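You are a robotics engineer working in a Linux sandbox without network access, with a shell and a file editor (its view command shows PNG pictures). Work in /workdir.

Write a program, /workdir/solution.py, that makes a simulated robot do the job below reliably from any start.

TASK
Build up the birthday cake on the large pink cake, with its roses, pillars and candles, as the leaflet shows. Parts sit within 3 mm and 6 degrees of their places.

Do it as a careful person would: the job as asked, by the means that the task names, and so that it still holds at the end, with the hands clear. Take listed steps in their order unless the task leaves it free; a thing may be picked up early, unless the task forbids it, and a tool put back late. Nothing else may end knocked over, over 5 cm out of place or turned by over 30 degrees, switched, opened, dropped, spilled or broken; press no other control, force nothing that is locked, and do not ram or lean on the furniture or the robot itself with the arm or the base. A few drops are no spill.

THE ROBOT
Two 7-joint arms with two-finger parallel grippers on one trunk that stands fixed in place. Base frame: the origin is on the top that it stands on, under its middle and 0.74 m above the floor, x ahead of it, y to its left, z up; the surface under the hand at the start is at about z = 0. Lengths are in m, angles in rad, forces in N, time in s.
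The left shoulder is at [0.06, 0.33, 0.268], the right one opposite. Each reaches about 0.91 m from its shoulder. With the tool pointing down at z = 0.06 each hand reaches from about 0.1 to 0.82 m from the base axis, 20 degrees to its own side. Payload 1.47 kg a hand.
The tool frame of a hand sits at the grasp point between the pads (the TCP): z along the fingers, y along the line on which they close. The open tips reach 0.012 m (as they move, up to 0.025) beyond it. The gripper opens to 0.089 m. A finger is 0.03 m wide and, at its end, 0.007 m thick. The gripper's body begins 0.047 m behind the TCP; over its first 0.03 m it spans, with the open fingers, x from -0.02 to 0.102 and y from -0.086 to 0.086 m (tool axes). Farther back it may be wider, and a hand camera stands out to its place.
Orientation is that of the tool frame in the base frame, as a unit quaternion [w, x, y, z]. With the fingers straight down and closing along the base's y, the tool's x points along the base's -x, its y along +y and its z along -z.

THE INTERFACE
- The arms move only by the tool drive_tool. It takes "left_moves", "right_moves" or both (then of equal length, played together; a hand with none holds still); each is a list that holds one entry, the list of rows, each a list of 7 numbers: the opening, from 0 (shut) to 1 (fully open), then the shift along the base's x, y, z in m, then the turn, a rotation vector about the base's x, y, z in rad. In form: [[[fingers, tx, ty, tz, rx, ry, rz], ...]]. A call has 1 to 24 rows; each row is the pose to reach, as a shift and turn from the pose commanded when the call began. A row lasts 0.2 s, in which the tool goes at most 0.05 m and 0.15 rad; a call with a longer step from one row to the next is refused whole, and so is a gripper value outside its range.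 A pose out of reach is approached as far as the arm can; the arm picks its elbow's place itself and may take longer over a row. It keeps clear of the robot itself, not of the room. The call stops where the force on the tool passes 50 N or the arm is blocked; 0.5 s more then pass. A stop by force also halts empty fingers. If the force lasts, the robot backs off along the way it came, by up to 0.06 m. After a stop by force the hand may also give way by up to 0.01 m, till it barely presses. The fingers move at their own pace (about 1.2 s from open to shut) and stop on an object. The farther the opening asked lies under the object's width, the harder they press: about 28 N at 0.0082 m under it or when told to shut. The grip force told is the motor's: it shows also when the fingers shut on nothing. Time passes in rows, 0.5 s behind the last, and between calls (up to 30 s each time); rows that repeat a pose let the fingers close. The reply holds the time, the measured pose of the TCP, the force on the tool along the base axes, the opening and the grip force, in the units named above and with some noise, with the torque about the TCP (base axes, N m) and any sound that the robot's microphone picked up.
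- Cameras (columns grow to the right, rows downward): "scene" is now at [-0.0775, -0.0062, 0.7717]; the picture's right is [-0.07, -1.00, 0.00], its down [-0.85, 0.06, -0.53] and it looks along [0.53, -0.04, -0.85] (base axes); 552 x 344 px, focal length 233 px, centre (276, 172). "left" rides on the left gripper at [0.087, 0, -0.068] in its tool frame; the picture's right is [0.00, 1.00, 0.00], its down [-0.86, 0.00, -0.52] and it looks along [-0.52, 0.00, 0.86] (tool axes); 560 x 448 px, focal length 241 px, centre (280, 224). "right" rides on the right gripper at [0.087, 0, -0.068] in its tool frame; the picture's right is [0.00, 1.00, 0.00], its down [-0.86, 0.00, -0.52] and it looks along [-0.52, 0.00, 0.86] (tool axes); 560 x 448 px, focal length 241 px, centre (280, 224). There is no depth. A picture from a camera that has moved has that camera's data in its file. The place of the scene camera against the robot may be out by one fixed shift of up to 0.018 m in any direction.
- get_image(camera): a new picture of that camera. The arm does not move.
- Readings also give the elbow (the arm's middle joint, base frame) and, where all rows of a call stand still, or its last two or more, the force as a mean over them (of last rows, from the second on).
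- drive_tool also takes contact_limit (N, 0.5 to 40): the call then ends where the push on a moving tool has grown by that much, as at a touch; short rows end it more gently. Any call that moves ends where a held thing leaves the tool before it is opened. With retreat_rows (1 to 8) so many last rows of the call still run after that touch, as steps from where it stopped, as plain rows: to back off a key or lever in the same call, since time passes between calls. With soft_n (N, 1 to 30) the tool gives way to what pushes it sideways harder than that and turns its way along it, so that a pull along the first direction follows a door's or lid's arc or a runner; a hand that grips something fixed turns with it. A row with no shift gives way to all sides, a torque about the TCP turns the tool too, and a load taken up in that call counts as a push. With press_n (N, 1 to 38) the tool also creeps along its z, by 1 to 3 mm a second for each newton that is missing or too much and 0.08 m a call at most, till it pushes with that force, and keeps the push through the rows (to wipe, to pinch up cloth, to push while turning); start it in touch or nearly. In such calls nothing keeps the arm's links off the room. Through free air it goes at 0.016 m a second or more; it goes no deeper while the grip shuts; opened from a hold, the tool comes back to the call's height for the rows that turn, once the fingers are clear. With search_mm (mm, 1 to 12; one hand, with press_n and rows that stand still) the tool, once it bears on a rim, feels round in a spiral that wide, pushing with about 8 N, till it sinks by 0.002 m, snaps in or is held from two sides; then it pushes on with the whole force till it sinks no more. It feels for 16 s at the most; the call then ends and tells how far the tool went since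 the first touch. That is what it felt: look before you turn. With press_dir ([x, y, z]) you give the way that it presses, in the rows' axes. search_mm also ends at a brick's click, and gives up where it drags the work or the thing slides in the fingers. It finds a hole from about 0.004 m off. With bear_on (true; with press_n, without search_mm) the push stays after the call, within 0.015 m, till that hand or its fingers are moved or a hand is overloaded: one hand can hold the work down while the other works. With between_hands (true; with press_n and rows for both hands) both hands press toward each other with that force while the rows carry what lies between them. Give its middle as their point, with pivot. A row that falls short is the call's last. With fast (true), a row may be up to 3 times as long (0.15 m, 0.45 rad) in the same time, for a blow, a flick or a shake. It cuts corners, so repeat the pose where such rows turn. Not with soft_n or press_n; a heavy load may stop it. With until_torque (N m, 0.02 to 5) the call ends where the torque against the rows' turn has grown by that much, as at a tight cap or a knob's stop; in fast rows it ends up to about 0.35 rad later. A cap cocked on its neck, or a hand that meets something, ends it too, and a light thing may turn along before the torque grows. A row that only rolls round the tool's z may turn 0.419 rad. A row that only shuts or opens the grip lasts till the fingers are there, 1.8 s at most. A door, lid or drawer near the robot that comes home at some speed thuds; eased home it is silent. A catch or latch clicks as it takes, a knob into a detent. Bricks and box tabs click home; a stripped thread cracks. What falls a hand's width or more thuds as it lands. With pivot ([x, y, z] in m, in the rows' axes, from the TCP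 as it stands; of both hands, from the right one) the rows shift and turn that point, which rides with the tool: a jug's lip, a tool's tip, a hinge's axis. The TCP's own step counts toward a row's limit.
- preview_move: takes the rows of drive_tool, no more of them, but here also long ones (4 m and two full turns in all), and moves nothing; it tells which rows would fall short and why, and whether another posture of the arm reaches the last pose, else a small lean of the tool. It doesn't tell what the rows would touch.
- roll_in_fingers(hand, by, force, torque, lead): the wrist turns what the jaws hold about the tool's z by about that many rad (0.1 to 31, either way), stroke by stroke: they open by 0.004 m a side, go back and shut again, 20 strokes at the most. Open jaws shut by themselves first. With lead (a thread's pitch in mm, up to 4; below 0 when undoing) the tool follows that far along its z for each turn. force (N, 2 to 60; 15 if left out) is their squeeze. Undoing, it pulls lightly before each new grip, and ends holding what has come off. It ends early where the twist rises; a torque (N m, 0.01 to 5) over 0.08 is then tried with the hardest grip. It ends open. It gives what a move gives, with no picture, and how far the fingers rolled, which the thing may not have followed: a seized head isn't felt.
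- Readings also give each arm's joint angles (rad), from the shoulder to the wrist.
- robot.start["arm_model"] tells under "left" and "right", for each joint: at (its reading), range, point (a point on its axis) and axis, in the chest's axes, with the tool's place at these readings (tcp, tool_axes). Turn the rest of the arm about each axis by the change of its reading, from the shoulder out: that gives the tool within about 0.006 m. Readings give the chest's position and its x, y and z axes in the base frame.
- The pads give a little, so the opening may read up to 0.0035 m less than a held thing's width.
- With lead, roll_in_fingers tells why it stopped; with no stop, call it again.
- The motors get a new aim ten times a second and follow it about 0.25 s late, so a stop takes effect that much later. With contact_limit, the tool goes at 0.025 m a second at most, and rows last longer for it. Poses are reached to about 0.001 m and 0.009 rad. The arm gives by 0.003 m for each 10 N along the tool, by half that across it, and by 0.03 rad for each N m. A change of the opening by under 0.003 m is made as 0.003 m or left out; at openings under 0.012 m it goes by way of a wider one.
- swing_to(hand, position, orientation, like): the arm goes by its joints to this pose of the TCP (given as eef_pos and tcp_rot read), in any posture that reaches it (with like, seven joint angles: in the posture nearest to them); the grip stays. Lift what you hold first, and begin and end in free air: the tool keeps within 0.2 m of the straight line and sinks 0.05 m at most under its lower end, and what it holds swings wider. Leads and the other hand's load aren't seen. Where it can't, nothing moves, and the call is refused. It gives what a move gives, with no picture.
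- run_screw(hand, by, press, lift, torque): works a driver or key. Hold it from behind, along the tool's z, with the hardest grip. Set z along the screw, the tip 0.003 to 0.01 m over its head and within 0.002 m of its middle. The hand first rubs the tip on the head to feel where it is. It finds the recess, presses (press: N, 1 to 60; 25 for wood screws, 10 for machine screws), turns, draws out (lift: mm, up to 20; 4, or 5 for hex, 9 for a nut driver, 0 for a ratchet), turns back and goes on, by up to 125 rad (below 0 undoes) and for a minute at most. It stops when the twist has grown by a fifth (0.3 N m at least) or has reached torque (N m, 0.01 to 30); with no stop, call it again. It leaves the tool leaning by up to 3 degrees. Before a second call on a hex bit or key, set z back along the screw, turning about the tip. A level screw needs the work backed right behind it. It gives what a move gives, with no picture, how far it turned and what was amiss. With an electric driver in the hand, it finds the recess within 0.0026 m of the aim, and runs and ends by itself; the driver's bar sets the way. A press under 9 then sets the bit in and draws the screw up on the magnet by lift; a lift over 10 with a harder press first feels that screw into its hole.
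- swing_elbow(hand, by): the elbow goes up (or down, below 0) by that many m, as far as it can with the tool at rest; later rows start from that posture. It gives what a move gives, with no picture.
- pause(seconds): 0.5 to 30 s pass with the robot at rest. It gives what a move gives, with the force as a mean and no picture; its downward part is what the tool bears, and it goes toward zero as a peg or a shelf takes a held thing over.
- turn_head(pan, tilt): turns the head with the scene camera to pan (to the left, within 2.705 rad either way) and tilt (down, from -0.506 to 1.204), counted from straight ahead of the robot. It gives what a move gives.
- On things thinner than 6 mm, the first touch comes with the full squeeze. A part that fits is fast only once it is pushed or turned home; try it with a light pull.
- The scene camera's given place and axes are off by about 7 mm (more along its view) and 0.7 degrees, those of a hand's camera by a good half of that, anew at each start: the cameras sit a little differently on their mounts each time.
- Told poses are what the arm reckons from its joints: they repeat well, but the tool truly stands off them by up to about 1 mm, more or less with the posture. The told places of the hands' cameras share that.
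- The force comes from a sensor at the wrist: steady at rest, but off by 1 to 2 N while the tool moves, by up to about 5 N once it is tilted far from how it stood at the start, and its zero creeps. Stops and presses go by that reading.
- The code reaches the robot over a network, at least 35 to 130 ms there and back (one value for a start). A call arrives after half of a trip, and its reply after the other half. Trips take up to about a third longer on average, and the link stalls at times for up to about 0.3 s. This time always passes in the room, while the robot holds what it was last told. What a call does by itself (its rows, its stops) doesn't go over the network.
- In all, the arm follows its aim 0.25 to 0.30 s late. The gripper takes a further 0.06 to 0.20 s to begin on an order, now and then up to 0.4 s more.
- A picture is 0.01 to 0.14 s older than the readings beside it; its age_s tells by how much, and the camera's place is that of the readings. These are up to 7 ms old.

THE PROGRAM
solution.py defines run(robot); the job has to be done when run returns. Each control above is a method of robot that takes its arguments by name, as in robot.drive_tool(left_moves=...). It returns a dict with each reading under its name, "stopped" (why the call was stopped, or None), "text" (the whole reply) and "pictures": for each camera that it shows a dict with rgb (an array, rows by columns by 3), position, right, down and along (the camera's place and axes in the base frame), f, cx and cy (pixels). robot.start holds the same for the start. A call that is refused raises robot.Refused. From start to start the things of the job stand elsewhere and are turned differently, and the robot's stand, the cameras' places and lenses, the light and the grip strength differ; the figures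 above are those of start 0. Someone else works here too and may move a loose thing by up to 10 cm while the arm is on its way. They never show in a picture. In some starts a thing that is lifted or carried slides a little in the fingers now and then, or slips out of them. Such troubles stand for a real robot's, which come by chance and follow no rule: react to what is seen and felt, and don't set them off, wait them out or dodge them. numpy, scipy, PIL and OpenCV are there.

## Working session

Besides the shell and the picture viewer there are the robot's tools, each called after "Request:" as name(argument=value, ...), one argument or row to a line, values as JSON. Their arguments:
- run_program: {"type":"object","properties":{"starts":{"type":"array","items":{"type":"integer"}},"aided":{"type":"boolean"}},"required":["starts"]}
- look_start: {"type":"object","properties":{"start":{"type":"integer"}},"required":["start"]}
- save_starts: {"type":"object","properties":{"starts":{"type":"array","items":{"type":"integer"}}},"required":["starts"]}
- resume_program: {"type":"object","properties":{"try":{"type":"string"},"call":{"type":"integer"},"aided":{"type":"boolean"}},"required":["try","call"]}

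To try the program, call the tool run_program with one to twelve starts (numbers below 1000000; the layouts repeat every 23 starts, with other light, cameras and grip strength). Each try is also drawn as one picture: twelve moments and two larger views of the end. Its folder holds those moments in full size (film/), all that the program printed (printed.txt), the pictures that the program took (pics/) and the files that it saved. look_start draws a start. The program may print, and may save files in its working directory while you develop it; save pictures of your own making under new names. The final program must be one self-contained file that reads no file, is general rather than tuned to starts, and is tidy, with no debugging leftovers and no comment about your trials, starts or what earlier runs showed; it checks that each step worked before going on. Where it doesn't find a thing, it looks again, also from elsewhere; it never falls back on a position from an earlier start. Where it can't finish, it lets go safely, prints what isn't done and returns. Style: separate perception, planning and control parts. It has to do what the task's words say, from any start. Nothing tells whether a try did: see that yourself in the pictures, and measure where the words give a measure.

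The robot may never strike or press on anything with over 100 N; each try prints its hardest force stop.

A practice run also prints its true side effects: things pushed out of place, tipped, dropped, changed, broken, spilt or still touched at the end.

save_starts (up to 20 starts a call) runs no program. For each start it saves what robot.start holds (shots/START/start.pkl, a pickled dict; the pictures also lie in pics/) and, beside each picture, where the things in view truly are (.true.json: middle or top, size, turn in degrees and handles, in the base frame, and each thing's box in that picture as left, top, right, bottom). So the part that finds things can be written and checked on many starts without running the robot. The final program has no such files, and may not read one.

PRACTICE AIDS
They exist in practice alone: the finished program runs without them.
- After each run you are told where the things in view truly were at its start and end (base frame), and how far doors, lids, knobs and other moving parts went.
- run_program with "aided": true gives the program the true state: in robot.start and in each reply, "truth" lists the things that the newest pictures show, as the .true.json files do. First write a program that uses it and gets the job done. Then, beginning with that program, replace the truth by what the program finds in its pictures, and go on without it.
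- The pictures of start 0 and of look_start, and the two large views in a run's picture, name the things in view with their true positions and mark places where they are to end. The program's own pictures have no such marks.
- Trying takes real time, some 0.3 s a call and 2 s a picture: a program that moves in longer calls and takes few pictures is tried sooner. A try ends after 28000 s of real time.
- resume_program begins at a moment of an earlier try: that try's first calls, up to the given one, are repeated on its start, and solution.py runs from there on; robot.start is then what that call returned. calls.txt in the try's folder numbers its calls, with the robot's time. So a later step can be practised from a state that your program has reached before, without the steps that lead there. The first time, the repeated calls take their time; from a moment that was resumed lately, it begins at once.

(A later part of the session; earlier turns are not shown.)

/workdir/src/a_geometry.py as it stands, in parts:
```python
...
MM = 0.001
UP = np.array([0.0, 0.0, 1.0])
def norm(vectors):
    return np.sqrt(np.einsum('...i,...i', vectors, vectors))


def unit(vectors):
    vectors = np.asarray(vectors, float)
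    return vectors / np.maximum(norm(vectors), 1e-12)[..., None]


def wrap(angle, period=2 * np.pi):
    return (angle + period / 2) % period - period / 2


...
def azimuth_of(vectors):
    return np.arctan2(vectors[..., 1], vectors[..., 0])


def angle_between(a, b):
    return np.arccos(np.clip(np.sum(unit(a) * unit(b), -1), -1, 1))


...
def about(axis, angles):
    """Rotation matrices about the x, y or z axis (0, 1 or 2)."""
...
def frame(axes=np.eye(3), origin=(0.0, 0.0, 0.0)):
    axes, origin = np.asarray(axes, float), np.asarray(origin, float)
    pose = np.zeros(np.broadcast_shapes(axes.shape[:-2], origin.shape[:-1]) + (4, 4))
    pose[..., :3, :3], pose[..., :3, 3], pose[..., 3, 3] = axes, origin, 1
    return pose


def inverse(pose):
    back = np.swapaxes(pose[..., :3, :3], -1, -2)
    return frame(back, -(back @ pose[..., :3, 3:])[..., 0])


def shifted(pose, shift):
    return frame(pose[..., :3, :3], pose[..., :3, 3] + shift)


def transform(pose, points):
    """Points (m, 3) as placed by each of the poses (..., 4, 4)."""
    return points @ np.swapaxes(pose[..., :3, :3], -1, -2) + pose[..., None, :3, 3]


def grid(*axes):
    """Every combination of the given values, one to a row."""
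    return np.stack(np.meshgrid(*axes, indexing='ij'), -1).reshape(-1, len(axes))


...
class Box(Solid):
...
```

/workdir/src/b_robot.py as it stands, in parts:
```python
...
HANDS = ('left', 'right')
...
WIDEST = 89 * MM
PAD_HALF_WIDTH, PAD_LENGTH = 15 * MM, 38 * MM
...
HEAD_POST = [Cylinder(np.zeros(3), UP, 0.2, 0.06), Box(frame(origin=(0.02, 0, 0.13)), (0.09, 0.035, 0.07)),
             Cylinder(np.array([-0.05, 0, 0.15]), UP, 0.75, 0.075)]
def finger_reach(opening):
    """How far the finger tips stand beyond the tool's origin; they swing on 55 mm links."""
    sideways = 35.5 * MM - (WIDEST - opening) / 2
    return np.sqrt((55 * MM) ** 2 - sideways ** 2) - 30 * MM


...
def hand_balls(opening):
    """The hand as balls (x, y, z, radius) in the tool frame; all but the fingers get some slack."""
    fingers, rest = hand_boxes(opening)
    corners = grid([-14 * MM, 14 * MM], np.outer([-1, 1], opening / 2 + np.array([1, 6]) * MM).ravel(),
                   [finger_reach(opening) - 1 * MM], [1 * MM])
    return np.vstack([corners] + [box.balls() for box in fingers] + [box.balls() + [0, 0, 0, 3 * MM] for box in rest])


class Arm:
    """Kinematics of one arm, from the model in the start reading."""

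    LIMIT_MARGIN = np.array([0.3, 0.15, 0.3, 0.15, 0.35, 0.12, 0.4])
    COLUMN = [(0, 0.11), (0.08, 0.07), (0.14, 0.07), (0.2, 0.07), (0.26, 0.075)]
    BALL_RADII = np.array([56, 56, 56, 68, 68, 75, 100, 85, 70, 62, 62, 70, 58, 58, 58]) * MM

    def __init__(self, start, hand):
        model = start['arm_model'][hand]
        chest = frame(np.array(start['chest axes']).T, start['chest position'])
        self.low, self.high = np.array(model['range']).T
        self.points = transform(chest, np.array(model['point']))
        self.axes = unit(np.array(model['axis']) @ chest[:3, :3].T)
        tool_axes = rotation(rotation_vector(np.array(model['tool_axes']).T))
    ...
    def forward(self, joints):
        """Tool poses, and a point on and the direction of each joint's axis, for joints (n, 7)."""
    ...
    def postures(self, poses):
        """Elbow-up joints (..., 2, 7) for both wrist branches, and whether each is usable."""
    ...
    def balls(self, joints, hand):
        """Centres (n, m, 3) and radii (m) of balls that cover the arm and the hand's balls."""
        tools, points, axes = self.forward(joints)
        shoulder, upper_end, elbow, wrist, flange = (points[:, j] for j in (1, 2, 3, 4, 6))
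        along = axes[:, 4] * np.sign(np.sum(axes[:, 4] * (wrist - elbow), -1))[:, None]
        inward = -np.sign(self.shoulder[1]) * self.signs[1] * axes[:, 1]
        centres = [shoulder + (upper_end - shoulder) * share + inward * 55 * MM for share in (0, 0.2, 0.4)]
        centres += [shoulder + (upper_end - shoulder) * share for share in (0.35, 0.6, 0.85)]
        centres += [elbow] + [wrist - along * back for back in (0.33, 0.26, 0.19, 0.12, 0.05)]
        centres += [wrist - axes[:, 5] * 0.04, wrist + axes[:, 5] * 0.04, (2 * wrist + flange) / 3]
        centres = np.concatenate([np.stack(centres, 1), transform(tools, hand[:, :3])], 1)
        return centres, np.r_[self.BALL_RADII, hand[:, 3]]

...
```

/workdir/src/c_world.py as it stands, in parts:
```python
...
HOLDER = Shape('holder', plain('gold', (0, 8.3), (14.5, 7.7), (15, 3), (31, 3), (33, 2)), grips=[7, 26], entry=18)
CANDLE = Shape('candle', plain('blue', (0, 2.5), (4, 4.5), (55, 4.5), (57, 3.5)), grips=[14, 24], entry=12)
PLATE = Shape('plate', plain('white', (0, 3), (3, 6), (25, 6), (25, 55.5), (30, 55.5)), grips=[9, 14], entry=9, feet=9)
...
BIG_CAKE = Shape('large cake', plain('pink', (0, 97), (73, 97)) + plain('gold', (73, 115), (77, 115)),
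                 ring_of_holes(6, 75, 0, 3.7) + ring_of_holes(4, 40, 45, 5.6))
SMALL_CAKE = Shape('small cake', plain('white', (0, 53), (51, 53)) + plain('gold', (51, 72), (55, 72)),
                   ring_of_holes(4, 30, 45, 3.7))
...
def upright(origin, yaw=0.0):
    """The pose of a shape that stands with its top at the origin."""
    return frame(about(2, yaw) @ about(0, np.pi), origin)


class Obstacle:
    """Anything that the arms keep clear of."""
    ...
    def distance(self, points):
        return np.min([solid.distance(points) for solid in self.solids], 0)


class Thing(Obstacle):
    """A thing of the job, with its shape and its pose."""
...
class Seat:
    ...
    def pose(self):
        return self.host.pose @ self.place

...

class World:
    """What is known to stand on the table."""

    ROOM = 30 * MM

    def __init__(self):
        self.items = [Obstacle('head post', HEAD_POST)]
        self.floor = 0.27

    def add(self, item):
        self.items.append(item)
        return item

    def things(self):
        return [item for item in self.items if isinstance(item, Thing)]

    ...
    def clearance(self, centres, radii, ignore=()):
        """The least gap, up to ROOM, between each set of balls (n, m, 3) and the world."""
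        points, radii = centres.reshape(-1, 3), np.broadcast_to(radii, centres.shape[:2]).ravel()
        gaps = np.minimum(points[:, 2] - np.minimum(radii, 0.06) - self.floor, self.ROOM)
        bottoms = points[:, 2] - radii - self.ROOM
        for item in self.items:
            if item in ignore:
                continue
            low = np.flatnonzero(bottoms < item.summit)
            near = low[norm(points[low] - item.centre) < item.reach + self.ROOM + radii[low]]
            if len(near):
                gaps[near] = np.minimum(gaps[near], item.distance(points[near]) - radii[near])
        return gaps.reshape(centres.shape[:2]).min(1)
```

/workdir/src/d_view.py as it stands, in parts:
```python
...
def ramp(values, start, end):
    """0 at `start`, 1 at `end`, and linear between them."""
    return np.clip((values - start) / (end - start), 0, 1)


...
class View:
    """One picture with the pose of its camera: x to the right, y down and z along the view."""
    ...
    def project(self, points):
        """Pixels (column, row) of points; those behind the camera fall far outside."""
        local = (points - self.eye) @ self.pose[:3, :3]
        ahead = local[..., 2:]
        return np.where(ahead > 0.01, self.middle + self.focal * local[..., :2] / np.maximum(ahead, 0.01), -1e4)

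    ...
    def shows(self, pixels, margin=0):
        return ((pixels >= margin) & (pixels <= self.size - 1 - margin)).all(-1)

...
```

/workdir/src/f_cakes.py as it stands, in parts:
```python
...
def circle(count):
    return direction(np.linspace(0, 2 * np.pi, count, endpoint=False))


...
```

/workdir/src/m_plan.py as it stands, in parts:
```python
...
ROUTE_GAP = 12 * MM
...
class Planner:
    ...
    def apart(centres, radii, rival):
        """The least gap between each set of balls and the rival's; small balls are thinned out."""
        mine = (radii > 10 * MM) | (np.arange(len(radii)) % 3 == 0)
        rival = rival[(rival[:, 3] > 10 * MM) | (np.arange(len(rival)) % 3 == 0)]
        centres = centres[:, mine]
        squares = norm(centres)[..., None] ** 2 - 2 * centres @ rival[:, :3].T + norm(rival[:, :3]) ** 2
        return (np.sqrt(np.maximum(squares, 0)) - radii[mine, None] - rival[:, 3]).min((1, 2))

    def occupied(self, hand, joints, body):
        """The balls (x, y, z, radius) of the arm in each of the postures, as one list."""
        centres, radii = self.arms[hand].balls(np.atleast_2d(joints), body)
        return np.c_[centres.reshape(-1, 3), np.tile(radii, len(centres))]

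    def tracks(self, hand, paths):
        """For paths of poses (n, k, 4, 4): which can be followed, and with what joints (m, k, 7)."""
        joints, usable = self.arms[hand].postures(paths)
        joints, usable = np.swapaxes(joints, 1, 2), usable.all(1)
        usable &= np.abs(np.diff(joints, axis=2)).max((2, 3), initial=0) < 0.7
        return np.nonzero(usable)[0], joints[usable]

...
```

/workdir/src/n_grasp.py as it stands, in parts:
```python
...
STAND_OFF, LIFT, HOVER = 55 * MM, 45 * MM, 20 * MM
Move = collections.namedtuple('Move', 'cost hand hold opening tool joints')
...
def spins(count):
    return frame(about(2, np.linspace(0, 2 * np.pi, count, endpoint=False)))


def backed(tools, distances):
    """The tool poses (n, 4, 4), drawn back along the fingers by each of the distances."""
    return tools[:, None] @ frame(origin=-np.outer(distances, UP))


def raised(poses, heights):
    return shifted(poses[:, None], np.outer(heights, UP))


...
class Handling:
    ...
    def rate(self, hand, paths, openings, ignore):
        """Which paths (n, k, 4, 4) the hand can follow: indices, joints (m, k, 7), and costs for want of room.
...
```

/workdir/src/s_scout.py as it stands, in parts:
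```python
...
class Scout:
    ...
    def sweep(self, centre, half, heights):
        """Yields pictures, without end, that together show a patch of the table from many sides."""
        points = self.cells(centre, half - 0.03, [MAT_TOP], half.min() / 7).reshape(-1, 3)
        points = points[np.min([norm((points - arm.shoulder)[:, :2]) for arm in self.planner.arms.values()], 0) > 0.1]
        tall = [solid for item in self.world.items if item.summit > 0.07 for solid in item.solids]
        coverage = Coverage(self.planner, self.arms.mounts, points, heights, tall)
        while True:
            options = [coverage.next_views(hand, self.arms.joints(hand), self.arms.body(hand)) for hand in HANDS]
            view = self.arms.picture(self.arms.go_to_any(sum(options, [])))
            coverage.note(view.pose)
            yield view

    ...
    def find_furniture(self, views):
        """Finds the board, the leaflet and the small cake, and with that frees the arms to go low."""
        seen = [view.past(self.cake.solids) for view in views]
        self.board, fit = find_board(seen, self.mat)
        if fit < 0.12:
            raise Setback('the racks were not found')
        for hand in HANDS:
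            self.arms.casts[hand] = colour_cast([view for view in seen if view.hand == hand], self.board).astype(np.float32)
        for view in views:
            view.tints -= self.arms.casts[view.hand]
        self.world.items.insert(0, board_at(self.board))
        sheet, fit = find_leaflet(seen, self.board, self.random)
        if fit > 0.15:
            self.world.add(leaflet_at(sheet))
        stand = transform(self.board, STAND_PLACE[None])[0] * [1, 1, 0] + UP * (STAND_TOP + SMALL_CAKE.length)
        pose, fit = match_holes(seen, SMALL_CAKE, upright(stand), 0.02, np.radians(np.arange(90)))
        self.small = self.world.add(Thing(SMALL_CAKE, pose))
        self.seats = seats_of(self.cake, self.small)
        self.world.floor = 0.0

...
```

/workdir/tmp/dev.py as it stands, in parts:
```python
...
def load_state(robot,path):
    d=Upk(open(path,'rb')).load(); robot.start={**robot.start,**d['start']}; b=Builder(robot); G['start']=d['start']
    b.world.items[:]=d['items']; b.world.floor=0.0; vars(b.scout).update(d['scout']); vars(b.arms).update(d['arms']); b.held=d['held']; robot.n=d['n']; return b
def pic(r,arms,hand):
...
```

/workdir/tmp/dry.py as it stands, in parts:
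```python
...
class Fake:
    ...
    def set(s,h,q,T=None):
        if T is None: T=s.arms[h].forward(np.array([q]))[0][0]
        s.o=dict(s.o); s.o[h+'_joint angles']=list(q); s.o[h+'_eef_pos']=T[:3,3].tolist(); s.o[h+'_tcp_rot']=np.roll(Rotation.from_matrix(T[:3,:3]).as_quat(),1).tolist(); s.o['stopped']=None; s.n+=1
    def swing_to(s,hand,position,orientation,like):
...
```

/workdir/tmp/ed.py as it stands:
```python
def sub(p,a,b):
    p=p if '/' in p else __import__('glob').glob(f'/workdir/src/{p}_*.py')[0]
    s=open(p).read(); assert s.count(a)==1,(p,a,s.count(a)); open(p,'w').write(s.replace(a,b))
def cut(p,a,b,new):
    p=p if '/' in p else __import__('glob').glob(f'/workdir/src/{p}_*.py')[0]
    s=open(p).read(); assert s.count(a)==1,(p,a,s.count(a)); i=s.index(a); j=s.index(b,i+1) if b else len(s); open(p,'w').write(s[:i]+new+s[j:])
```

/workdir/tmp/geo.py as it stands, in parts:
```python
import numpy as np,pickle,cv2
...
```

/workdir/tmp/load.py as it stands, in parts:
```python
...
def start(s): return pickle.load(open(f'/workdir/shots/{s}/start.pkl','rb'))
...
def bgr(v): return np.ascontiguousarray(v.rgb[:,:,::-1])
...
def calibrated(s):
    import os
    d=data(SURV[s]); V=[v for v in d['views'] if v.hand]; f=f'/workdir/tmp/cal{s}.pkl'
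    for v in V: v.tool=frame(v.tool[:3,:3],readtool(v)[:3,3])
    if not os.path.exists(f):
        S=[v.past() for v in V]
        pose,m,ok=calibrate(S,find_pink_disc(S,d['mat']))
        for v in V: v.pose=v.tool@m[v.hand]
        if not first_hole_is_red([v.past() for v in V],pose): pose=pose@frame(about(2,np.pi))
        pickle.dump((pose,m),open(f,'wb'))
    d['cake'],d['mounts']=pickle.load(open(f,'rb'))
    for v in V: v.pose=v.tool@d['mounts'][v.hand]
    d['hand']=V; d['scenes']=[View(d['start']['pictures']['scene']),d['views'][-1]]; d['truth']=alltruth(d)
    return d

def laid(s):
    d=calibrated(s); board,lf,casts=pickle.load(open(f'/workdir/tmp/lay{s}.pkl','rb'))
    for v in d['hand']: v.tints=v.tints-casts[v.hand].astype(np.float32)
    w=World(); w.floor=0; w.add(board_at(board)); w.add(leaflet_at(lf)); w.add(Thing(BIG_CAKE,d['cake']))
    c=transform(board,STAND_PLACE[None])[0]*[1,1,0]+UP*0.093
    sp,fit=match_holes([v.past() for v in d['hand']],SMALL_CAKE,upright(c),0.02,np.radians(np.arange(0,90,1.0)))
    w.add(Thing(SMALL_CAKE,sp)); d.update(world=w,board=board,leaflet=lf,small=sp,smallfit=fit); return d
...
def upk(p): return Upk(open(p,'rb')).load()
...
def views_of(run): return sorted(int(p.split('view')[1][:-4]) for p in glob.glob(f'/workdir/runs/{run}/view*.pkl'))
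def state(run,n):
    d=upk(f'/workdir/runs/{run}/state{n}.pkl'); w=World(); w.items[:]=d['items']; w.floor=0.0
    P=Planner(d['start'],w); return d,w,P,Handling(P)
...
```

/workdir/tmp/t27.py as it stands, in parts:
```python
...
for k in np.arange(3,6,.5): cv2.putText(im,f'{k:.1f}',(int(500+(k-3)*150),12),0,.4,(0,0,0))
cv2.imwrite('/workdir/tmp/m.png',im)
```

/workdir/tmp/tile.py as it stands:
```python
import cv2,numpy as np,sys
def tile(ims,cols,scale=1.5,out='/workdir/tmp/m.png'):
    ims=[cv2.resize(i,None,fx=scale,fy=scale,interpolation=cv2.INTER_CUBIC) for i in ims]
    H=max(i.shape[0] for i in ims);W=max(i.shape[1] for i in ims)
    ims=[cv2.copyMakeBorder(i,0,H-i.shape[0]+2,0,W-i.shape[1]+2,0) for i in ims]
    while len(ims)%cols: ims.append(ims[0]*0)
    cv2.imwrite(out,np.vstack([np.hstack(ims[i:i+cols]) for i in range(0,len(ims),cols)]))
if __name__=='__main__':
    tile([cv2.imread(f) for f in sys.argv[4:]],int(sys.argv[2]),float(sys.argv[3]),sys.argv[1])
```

```bash
cd /workdir; cat > tmp/t32.py <<'E'
exec(open('/workdir/tmp/load.py').read())
for run in ('014_start19','014_start4','014_start6'):
  out=[];last=None
  for n in views_of(run):
    for t in upk(f'/workdir/runs/{run}/view{n}.pkl').truth or []:
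        if 'leaflet' in t['name']:
            k=(tuple(t['centre']),t.get('turn_deg',t.get('turn')),tuple(t.get('size',())))
            if k!=last: out.append(f'[{n} {k}]')
            else: out.append(str(n))
            last=k
  print(run,' '.join(out)[:900])
E
OMP_NUM_THREADS=1 python3 tmp/t32.py; awk '/^   #/{n=substr($1,2)+0} n>=60 && n<=80' runs/014_start19/log.txt | grep -E "swing|drive" | sed -E 's/rt=.*(left|right)/\1/;s/err=.*q=/q=/' | cut -c1-120; grep -h "leaflet" -A12 shots/19/*scene*.true.json shots/19/pics/*scene*.true.json 2>/dev/null | tr -d ' \n' | cut -c1-400
```

```text
014_start19 [47 ((0.177, -0.007, 0.133), None, (0.42, 0.193, 0.265))] 54 60 63 67 70 73 [79 ((0.187, -0.011, 0.133), None, (0.42, 0.193, 0.265))] 82 86 198 241 276 345 350 361 377 381 385 [414 ((0.189, -0.007, 0.133), None, (0.42, 0.193, 0.265))] 417 423 434 522 525 528 531 534 537 540 543 [547 ((0.187, -0.008, 0.133), None, (0.42, 0.193, 0.265))] 550 553 556 559 563 566 569 572 575 [578 ((0.193, -0.01, 0.133), None, (0.42, 0.193, 0.265))] 605 609 612 615 618 621 624 627
014_start4 [27 ((0.187, -0.058, 0.133), None, (0.42, 0.193, 0.265))] 55 60 78 81 85 96 99 111 114 118 129 132 148 154 171 175 179 190 300 309 310 316 322 377 380 384 395 398 429 467 476 477 553 556 [561 ((0.189, -0.059, 0.133), None, (0.42, 0.193, 0.265))] 601 605 626 630 641 645 651 657 663 666 669 672 678 684 687 690 693 699 702 719 737 741 750 751 757 760 765 794 799 804 824 918 922 925 928 931 934 937 940 943 947 951 962 965 974 975 979 982 987 997 1000 1011 1012
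014_start6 [75 ((0.203, -0.012, 0.133), None, (0.42, 0.193, 0.265))] 90 96 110 120 121 135 184 200 206 238 243 254 281 [367 ((0.205, -0.008, 0.133), None, (0.42, 0.193, 0.265))] 372 401 404 408 411 414 417 420 423 427 462 466 500 505 [525 ((0.203, -0.008, 0.133), None, (0.42, 0.193, 0.265))] 528 532
   #61 swing_to right q=[0.21, -0.15, 0.01, 2.6, 0.7, 1.07, 1.22]
   #64 drive_tool right n=1 d=[0. 0. 0.] p=[0.3235, -0.1526, 0.12] F=[-0.19, 0.05, 0.19] w=0.0211 q=[0.21, -0.15, 0.01, 
   #65 swing_to right q=[-0.13, -0.17, -0.01, 2.84, 1.0, 1.04, 0.85]
   #68 swing_to right q=[0.07, -0.76, 0.0, 2.73, 0.1, 1.0, -0.31]
   #71 swing_to right q=[0.78, -0.77, -0.01, 2.73, -0.25, 1.01, -0.1]
   #74 swing_to right q=[-0.34, -0.57, 0.0, 2.45, 0.24, 1.49, 0.56]
   #77 swing_to right q=[-0.1, 0.07, 0.05, 2.31, 0.75, 1.07, -0.02]
   #80 swing_to right q=[0.36, 0.31, 0.01, 1.95, -0.23, 1.16, -0.56]
```

```bash
cd /workdir; cat > tmp/t31.py <<'E'
exec(open('/workdir/tmp/load.py').read())
ims=[]
C=[]
for s in range(20):
    S=start(s); v=View(S['pictures']['scene'])
    for h in HANDS:
        A=Arm(S,h); _,p,ax=A.forward(np.array([S[h+'_joint angles']])); p,ax=p[0],ax[0]
        inward=-np.sign(A.shoulder[1])*A.signs[1]*ax[1]; u=unit(p[2]-p[1]); mid=p[1]+u*.06+inward*.1
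        if v.shows(v.project(mid),15): C.append((abs(unit(v.eye-mid)@inward)+.3*abs(unit(v.eye-mid)@u),s,h,v,p[1],u,inward))
C.sort(key=lambda c:c[0])
for _,s,h,v,sh,u,inward in C[:6]:
    k=2.6; o=v.project(sh+u*.06+inward*.03)-75
    im=cv2.warpAffine(bgr(v),np.array([[k,0,-o[0]*k],[0,k,-o[1]*k]]),(390,390),flags=cv2.INTER_CUBIC)
    for lat,col in((0,(255,0,0)),(.09,(0,200,0)),(.11,(0,0,255)),(.13,(255,0,255)),(-.05,(0,200,200))):
        for a in np.arange(-.06,.25,.02): cv2.circle(im,tuple(((v.project(sh+u*a+inward*lat)-o)*k).astype(int)),3 if abs(a)<.001 or abs(a-.1)<.001 else 1,col,-1)
    cv2.putText(im,f'{s}{h}',(5,15),0,.5,(0,0,255)); ims.append(im)
cv2.imwrite('/workdir/tmp/m.png',np.vstack([np.hstack(ims[:3]),np.hstack(ims[3:])]))
E
OMP_NUM_THREADS=1 python3 tmp/t31.py
```

```text
(no output)
```

View /workdir/tmp/m.png

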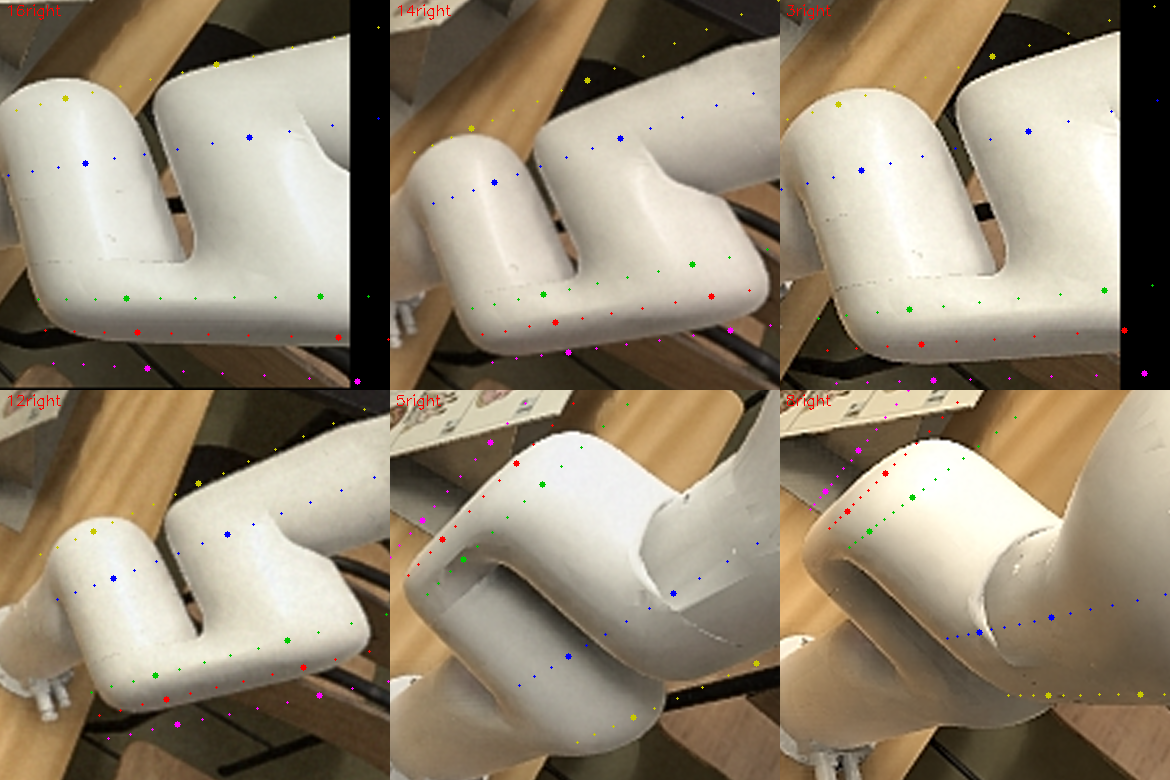

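```bash
cd /workdir; cat > tmp/t33.py <<'E'
import json,glob,numpy as np
for s in range(20):
    T={}
    for f in glob.glob(f'/workdir/shots/{s}/**/*.true.json',recursive=True):
        d=json.load(open(f)); d=d if isinstance(d,list) else d.get('things',d.get('truth'))
        for t in d: T[t['name']]=t
    g=lambda k:next((np.array(t['centre'][:2]) for n,t in T.items() if k in n),np.full(2,np.nan))
    sm,bg,lf=g('small white'),g('large pink'),g('leaflet'); sh=np.array([[.06,.33],[.06,-.33]])
    print(s,'small',sm,np.linalg.norm(sm-sh,axis=1).round(2),'big',bg,np.linalg.norm(bg-sh,axis=1).round(2),'leaflet',lf)
print([t for n,t in T.items() if 'small' in n])
E
python3 tmp/t33.py
```

```text
0 small [0.213 0.153] [0.23 0.51] big [ 0.456 -0.016] [0.53 0.51] leaflet [nan nan]
1 small [0.219 0.146] [0.24 0.5 ] big [ 0.463 -0.021] [0.53 0.51] leaflet [nan nan]
2 small [0.468 0.441] [0.42 0.87] big [0.462 0.155] [0.44 0.63] leaflet [nan nan]
3 small [0.216 0.131] [0.25 0.49] big [ 0.463 -0.032] [0.54 0.5 ] leaflet [nan nan]
4 small [0.445 0.44 ] [0.4  0.86] big [0.425 0.157] [0.4  0.61] leaflet [nan nan]
5 small [0.218 0.122] [0.26 0.48] big [ 0.466 -0.041] [0.55 0.5 ] leaflet [nan nan]
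6 small [0.445 0.44 ] [0.4  0.86] big [0.519 0.19 ] [0.48 0.69] leaflet [nan nan]
7 small [0.218 0.129] [0.26 0.49] big [ 0.466 -0.032] [0.54 0.5 ] leaflet [nan nan]
8 small [0.216 0.131] [0.25 0.49] big [ 0.463 -0.032] [0.54 0.5 ] leaflet [nan nan]
9 small [0.216 0.131] [0.25 0.49] big [ 0.463 -0.032] [0.54 0.5 ] leaflet [nan nan]
10 small [0.246 0.138] [0.27 0.5 ] big [ 0.487 -0.034] [0.56 0.52] leaflet [nan nan]
11 small [0.441 0.434] [0.39 0.85] big [0.502 0.144] [0.48 0.65] leaflet [nan nan]
12 small [0.203 0.131] [0.25 0.48] big [ 0.451 -0.032] [0.53 0.49] leaflet [nan nan]
13 small [0.188 0.119] [0.25 0.47] big [ 0.428 -0.055] [0.53 0.46] leaflet [nan nan]
14 small [0.213 0.13 ] [0.25 0.48] big [ 0.455 -0.001] [0.52 0.51] leaflet [nan nan]
15 small [0.216 0.131] [0.25 0.49] big [ 0.463 -0.032] [0.54 0.5 ] leaflet [nan nan]
16 small [0.216 0.131] [0.25 0.49] big [ 0.463 -0.032] [0.54 0.5 ] leaflet [nan nan]
17 small [0.215 0.125] [0.26 0.48] big [ 0.465 -0.033] [0.54 0.5 ] leaflet [nan nan]
18 small [0.216 0.131] [0.25 0.49] big [0.5   0.041] [0.53 0.58] leaflet [nan nan]
19 small [0.448 0.452] [0.41 0.87] big [0.497 0.161] [0.47 0.66] leaflet [nan nan]
[{'name': 'small white cake', 'centre': [0.448, 0.452, 0.066], 'size': [0.144, 0.144, 0.055], 'yaw': 88.0, 'tilt': 0, 'foot_top_z': [0.038, 0.093], 'box': [320, 166, 409, 252]}]
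```

```bash
cd /workdir; cat > tmp/e.py <<'E'
exec(open('/workdir/tmp/ed.py').read())
sub('b',"BALL_RADII = np.array([56, 56, 56, 68, 68, 75, 100,","BALL_RADII = np.array([56, 56, 56, 56, 56, 65, 72, 100,")
sub('b',"""        centres = [shoulder + (upper_end - shoulder) * share + inward * 55 * MM for share in (0, 0.2, 0.4)]
        centres += [shoulder + (upper_end - shoulder) * share for share in (0.35, 0.6, 0.85)]
""","""        centres = [shoulder + (upper_end - shoulder) * share + inward * aside * MM for share, aside in self.UPPER_ARM]
""")
sub('b',"    BALL_RADII =","    UPPER_ARM = [(0, 82), (0.17, 82), (0.35, 82), (0.35, 40), (0.35, 0), (0.6, 0), (0.85, 0)]\n    BALL_RADII =")
# the unknown is an obstacle instead of a floor
sub('c',"""        self.items = [Obstacle('head post', HEAD_POST)]
        self.floor = 0.27
""","""        self.items = [Obstacle('head post', HEAD_POST), UNSEEN]
""")
sub('c',"np.minimum(radii, 0.06) - self.floor, self.ROOM)","np.minimum(radii, 0.06), self.ROOM)")
sub('c',"""class World:""","""UNSEEN = Obstacle('not yet seen', [Box(frame(origin=(0.73, 0, 0)), (0.5, 1.2, 0.27)),
                                   Box(frame(origin=(0.25, 0, 0)), (0.12, 0.22, 0.27))])


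class World:""")
sub('s',"self.world.floor = 0.0","self.world.items.remove(UNSEEN)")
sub('s',"if item.summit > 0.07 for solid","if item.summit > 0.07 and item is not UNSEEN for solid")
E
python3 tmp/e.py
cat > src/o_cradle.py <<'E'
# ======================================================================================
# Planning: carrying the small cake
# ======================================================================================

RIM_SLACK, UNDER_RIM = 10 * MM, 25.5 * MM
Cradle = collections.namedtuple('Cradle', 'cost way moves')
Cradle.__doc__ = """The poses through which the small cake is carried, and each hand's move for that."""


def cradle_holds():
    """Ways to bear the cake's board on two open fingers that slant under its rim: holds, openings and costs."""
    lean, opening, flip = grid(np.radians([24, 30, 36, 42]), np.array([55, 80]) * MM, [0, np.pi]).T
    axes = about(1, np.pi + lean)
    beyond = (UNDER_RIM - 2 * PAD_HALF_WIDTH * np.sin(lean)) / np.cos(lean)
    rim = np.c_[np.sqrt(SMALL_CAKE.radius ** 2 - opening ** 2 / 4), 0 * lean, 0 * lean - SMALL_CAKE.length]
    origins = rim - axes[..., 0] * PAD_HALF_WIDTH - axes[..., 2] * (finger_reach(opening) - beyond)[:, None]
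    tools = frame(axes @ about(2, flip), origins)
    return inverse(tools) @ upright((0, 0, 0)), opening, 40 * (lean - np.radians(30)) ** 2 + 0.3 * (opening < 0.07)


def outward(tools, cakes, distance):
    """The tool poses, moved level and away from the cake's axis."""
    return shifted(tools, unit((tools - cakes)[..., :3, 3] * [1, 1, 0]) * distance)


def way_between(start, goal):
    """The small cake's poses from its stand, up, across and down onto the spike."""
    height = goal[2, 3] + PLATE.depths[2] + UNDER_RIM + 12 * MM
    shares = np.array([0, 0, 0, 0.25, 0.5, 0.75, 1, 1])
    origins = start[:3, 3] + np.outer(shares, (goal - start)[:3, 3])
    origins[1:-1, 2] = height
    origins[1, 2] = (start[2, 3] + height) / 2
    turn = wrap(azimuth_of(goal[:3, 0]) - azimuth_of(start[:3, 0]))
    return upright(origins, azimuth_of(start[:3, 0]) + shares * turn)


def bearers(handling, hand, small, way, sides, ignore):
    """For each side of the cake (a turn about its axis), the moves in which the hand can bear it along the way."""
    holds, openings, costs = cradle_holds()
    number, side = grid(range(len(holds)), range(len(sides))).T
    holds = holds[number] @ sides[side]
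    tools = way @ inverse(holds)[:, None]
    clear = [outward(tools[:, end], way[end], RIM_SLACK) for end in (0, -1)]
    paths = np.concatenate([raised(clear[0], [LIFT, 0]), tools, raised(clear[1], [0, LIFT])], 1)
    reached = np.unique(handling.planner.tracks(hand, paths)[0])
    moves = collections.defaultdict(list)
    for i, joints, extra in zip(*handling.rate(hand, paths[reached], openings[number[reached]], ignore)):
        i = reached[i]
        room = handling.planner.clearance(hand, joints, hand_balls(WIDEST)[-1:], None, [small]).min()
        if room > 0:
            cost = costs[number[i]] + extra + 2 * ramp(room, 20 * MM, 0) + handling.planner.random.normal(0, handling.whim)
            moves[side[i]].append(Move(cost, hand, holds[i], openings[number[i]], paths[i, 0], joints))
    return moves


def plan_cradle(handling, small, seat, ignore=()):
    """The cheapest way for both hands to carry the small cake to its seat, with its holes over the pillars; or None."""
    planner, sides, plans = handling.planner, spins(48), []
    for goal in seat.pose @ spins(4):
        way = way_between(small.pose, goal)
        turn = abs(wrap(azimuth_of(goal[:3, 0]) - azimuth_of(small.pose[:3, 0])))
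        if turn < 1.6:
            left, right = (bearers(handling, hand, small, way, sides, [small, *ignore]) for hand in HANDS)
            plans += [Cradle(a.cost + b.cost + 0.5 * turn, way, (a, b))
                      for side in left for a in left[side] for b in right[(side + len(sides) // 2) % len(sides)]]
    for plan in sorted(plans, key=lambda plan: plan.cost)[:400]:
        balls = [[planner.occupied(move.hand, joints, hand_balls(move.opening)) for joints in move.joints[2::2]]
                 for move in plan.moves]
        if all(planner.apart(a[None, :, :3], a[:, 3], b) > ROUTE_GAP for a, b in zip(*balls)):
            return plan
    return None


E
cat > tmp/t34.py <<'E'
exec(open('/workdir/tmp/load.py').read())
def show(tag,w,P,H,small,seat):
    t=time.time(); p=plan_cradle(H,small,seat); ig=''
    if p is None: p=plan_cradle(H,small,seat,[x for x in w.things() if x.shape in (HOLDER,CANDLE)]); ig='IGNORING'
    print(tag,ig,f'{time.time()-t:.1f}s',None if p is None else (round(p.cost,1),[f'{m.hand[0]} az{np.degrees(azimuth_of((m.tool-p.way[0])[:3,3])):.0f} lean{np.degrees(angle_between(m.tool[:3,2],-UP)):.0f} {"in" if m.tool[2,0]>0 else "out"} w{m.opening*1000:.0f} c{m.cost:.1f} room{P.clearance(m.hand,m.joints,hand_balls(WIDEST)[-1:],None,[small]).min()*1000:.0f}' for m in p.moves],'turn',round(np.degrees(wrap(azimuth_of(p.way[-1,:3,0])-azimuth_of(p.way[0,:3,0]))))))
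    for m in p.moves if p else (): 
        b=hand_balls(m.opening); c=transform(small.pose@inverse(m.hold),b[:,:3]); g=[(s.distance(c)-b[:,3]).min()*1000 for s in small.solids]
        if g[0]<5: print('   cake gap',np.round(g,1))
for run,n in (('014_start3',457),('014_start4',1012),('014_start6',562)):
    n=max(int(p.split('state')[1][:-4]) for p in glob.glob(f'/workdir/runs/{run}/state*.pkl'))
    d,w,P,H=state(run,n); show(f'{run} {n}',w,P,H,d['scout']['small'],d['scout']['seats'][3][0])
for run in ('014_start0','014_start1','014_start19','014_start5','014_start7'):
    n=min(int(p.split('state')[1][:-4]) for p in glob.glob(f'/workdir/runs/{run}/state*.pkl'))
    d,w,P,H=state(run,n); w.items[:]=[i for i in w.items if not isinstance(i,Thing) or i.shape in (HOLDER,CANDLE,BIG_CAKE,SMALL_CAKE)]
    for step in d['scout']['seats'][:3]:
        for s in step: w.add(Thing(s.shape,s.pose))
    show(run,w,P,H,d['scout']['small'],d['scout']['seats'][3][0])
E
sed -i "s/w=World(); w.floor=0;/w=World(); w.items.pop();/; s/; w.floor=0.0//" tmp/load.py; sed -i 's/ b.world.floor=0.0;//' tmp/dev.py; OMP_NUM_THREADS=1 python3 tmp/t34.py
```

```text
014_start3 457 IGNORING 2.2s None
014_start4 1012  1.5s (np.float64(5.1), ['l az68 lean30 out w80 c1.6 room30', 'r az-113 lean30 in w55 c3.4 room12'], 'turn', 0)
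014_start6 562  1.0s (np.float64(5.1), ['l az68 lean30 out w80 c1.6 room30', 'r az-113 lean30 in w55 c3.4 room9'], 'turn', 3)
014_start0 IGNORING 2.2s None
014_start1 IGNORING 2.1s None
014_start19 IGNORING 2.5s None
014_start5 IGNORING 2.2s None
014_start7 IGNORING 2.1s None
```

```bash
cd /workdir; cat > tmp/t35.py <<'E'
exec(open('/workdir/tmp/load.py').read())
d,w,P,H=state('014_start3',457); small=d['scout']['small']; seat=d['scout']['seats'][3][0]
sides=spins(48)
for goal in seat.pose@spins(4):
    way=way_between(small.pose,goal); turn=wrap(azimuth_of(goal[:3,0])-azimuth_of(small.pose[:3,0]))
    if abs(turn)>1.6: continue
    print('turn',np.degrees(turn))
    for hand in HANDS:
        holds,openings,costs=cradle_holds(); number,side=grid(range(len(holds)),range(48)).T
        hs=holds[number]@sides[side]; tools=way@inverse(hs)[:,None]
        az=np.round(np.degrees(azimuth_of((tools[:,0]-way[0])[:,:3,3]))%360).astype(int)
        ok=P.arms[hand].postures(tools)[1].any(-1)
        print(hand,'ik start',sorted(set(az[ok[:,0]].tolist()))[::2]); print('  ik all',sorted(set(az[ok.all(1)].tolist())))
        print('  track',sorted(set(az[P.tracks(hand,tools)[0]].tolist())))
        m=bearers(H,hand,small,way,sides,[small]); print('  ok',sorted((int(az[side==s][0]),len(m[s])) for s in m))
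E
OMP_NUM_THREADS=1 python3 tmp/t35.py | cut -c1-330
```

```text
turn 90.02832168435526
left ik start [0, 8, 22, 30, 38, 52, 60, 68, 82, 90, 172, 188, 202, 217, 232, 247, 262, 278, 292, 307, 322, 338, 352]
  ik all [0, 7, 8, 15, 22, 23, 30, 37, 38, 45, 52, 53, 60, 67, 68, 75, 82, 90, 165, 172, 180, 188, 270, 278, 285, 292, 300, 307, 315, 322, 330, 338, 345, 352]
  track [0, 7, 8, 15, 22, 23, 30, 37, 38, 270, 278, 285, 292, 300, 307, 315, 322, 330, 338, 345, 352]
  ok [(0, 3), (285, 2), (292, 7), (300, 8), (307, 3), (345, 2), (352, 8)]
right ik start [0, 8, 22, 30, 38, 52, 60, 75, 83, 98, 112, 120, 128, 142, 150, 158, 172, 187, 195, 210, 225, 240, 255, 270, 285, 300, 315, 330, 345, 360]
  ik all [0, 7, 8, 15, 22, 23, 30, 37, 38, 45, 52, 53, 60, 68, 75, 82, 83, 90, 98, 105, 112, 113, 120, 128, 135, 142, 143, 150, 157, 158, 165, 172, 180, 188, 195, 202, 210, 217, 225, 232, 240, 247, 255, 262, 270, 278, 285, 292, 300, 307, 315, 322, 330, 338, 345, 352]
  track [0, 7, 8, 15, 22, 23, 30, 37, 38, 45, 52, 53, 60, 68, 75, 82, 83, 90, 98, 285, 292, 300, 307, 315, 322, 330, 338, 345, 352]
  ok [(0, 2), (285, 1), (292, 1), (300, 1), (307, 1), (345, 2), (352, 3)]
turn 0.028321684355269394
left ik start [0, 8, 22, 30, 38, 52, 60, 68, 82, 90, 172, 188, 202, 217, 232, 247, 262, 278, 292, 307, 322, 338, 352]
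  ik all [0, 8, 15, 22, 23, 30, 37, 38, 45, 52, 53, 60, 67, 68, 75, 82, 83, 90, 165, 172, 180, 188, 195, 202, 210, 217, 225, 232, 240, 247, 255, 262, 270, 278]
  track [0, 8, 15, 22, 23, 30, 37, 38, 45, 52, 53, 60, 67, 68, 75, 82, 83, 90, 165, 172, 180, 188, 195, 202, 210, 217, 225, 232, 240, 247, 255, 262, 270, 278]
  ok []
right ik start [0, 8, 22, 30, 38, 52, 60, 75, 83, 98, 112, 120, 128, 142, 150, 158, 172, 187, 195, 210, 225, 240, 255, 270, 285, 300, 315, 330, 345, 360]
  ik all [0, 7, 8, 15, 22, 23, 30, 38, 45, 53, 60, 68, 75, 82, 83, 90, 98, 105, 112, 113, 120, 127, 128, 135, 142, 143, 150, 157, 158, 165, 172, 180, 187, 188, 195, 202, 210, 217, 225, 232, 240, 247, 255, 262, 270, 278, 285, 292, 300, 307, 315, 322, 330, 338, 345, 352]
  track [0, 7, 8, 15, 22, 23, 30, 38, 45, 53, 60, 68, 75, 82, 83, 90, 98, 105, 112, 113, 120, 127, 128, 135, 142, 143, 150, 157, 158, 165, 172, 180, 187, 188, 195, 202, 210, 217, 278, 285, 292, 300, 307, 315, 322, 330, 338, 345, 352]
  ok [(0, 1), (285, 14), (292, 26), (300, 24), (307, 11), (315, 6), (322, 4), (330, 4), (338, 6), (345, 9), (352, 10)]
turn -89.97167831564472
left ik start [0, 8, 22, 30, 38, 52, 60, 68, 82, 90, 172, 188, 202, 217, 232, 247, 262, 278, 292, 307, 322, 338, 352]
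  ik all [0, 8, 90, 165, 172, 180, 188, 195, 202, 210, 217, 225, 232, 240, 247, 255, 262, 270, 278, 285, 292, 300, 307, 315, 322, 330, 338, 345, 352]
  track [0, 8, 247, 255, 262, 270, 278, 285, 292, 300, 307, 315, 322, 330, 338, 345, 352]
  ok [(0, 1), (285, 4), (292, 8), (300, 8), (307, 3), (345, 2), (352, 4)]
right ik start [0, 8, 22, 30, 38, 52, 60, 75, 83, 98, 112, 120, 128, 142, 150, 158, 172, 187, 195, 210, 225, 240, 255, 270, 285, 300, 315, 330, 345, 360]
  ik all [0, 7, 8, 15, 22, 23, 30, 37, 38, 45, 52, 53, 60, 68, 75, 82, 83, 90, 98, 105, 113, 120, 128, 135, 142, 150, 157, 165, 172, 180, 187, 188, 195, 202, 210, 217, 225, 232, 240, 247, 255, 262, 270, 278, 285, 292, 300, 307, 315, 322, 330, 338, 345, 352, 360]
  track [0, 7, 8, 15, 22, 23, 30, 37, 38, 45, 52, 53, 60, 68, 75, 82, 83, 90, 98, 105, 113, 120, 128, 135, 142, 150, 157, 165, 172, 180, 187, 188, 195, 202, 210, 217, 225, 278, 285, 292, 300, 307, 315, 322, 330, 338, 345, 352, 360]
  ok [(0, 6), (285, 1), (292, 2), (300, 2), (307, 2), (315, 2), (322, 2), (330, 6), (338, 9), (345, 10), (352, 16)]
```

```bash
cd /workdir; cat > tmp/e.py <<'E'
exec(open('/workdir/tmp/ed.py').read())
sub('o',"RIM_SLACK, UNDER_RIM = 10 * MM, 25.5 * MM","RIM_SLACK, UNDER_RIM = 4 * MM, 25.5 * MM")
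sub('o',"paths = np.concatenate([raised(clear[0], [LIFT, 0]), tools, raised(clear[1], [0, LIFT])], 1)","paths = np.concatenate([backed(clear[0], [STAND_OFF, 0]), tools, backed(clear[1], [0, STAND_OFF])], 1)")
sub('o',"""            plans += [Cradle(a.cost + b.cost + 0.5 * turn, way, (a, b))
                      for side in left for a in left[side] for b in right[(side + len(sides) // 2) % len(sides)]]
""","""            plans += [Cradle(a.cost + b.cost + 0.5 * turn + 0.12 * askew ** 2, way, (a, b))
                      for side in left for askew in range(-3, 4)
                      for a in left[side] for b in right[(side + askew + len(sides) // 2) % len(sides)]]
""")
E
python3 tmp/e.py;  OMP_NUM_THREADS=1 python3 tmp/t34.py; sed -i 's/if abs(turn)>1.6/if abs(turn)>1/' tmp/t35.py; OMP_NUM_THREADS=1 python3 tmp/t35.py | grep ok | cut -c1-330
```

```text
014_start3 457  1.2s (np.float64(7.6), ['l az82 lean30 in w55 c4.3 room30', 'r az-83 lean30 out w55 c2.8 room28'], 'turn', 0)
014_start4 1012  1.5s (np.float64(5.1), ['l az68 lean30 out w80 c1.6 room30', 'r az-113 lean30 in w55 c3.4 room12'], 'turn', 0)
014_start6 562  1.1s (np.float64(5.0), ['l az67 lean30 out w80 c1.6 room30', 'r az-113 lean30 in w55 c3.4 room9'], 'turn', 3)
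014_start0  1.2s (np.float64(7.3), ['l az82 lean30 in w55 c3.9 room30', 'r az-84 lean36 out w55 c2.9 room20'], 'turn', 0)
014_start1  1.1s (np.float64(6.1), ['l az89 lean36 in w55 c3.6 room30', 'r az-76 lean30 out w80 c2.0 room30'], 'turn', 0)
014_start19 IGNORING 2.6s None
014_start5  1.1s (np.float64(6.3), ['l az82 lean30 in w55 c3.6 room30', 'r az-83 lean30 out w80 c2.2 room23'], 'turn', 0)
014_start7  1.1s (np.float64(7.6), ['l az82 lean24 in w55 c4.9 room30', 'r az-83 lean30 out w80 c2.2 room21'], 'turn', 0)
  ok [(37, 1), (45, 5), (53, 2), (82, 2), (90, 1)]
  ok [(0, 2), (278, 7), (285, 25), (292, 26), (300, 24), (307, 10), (315, 7), (322, 5), (330, 5), (338, 7), (345, 6), (352, 6)]
```

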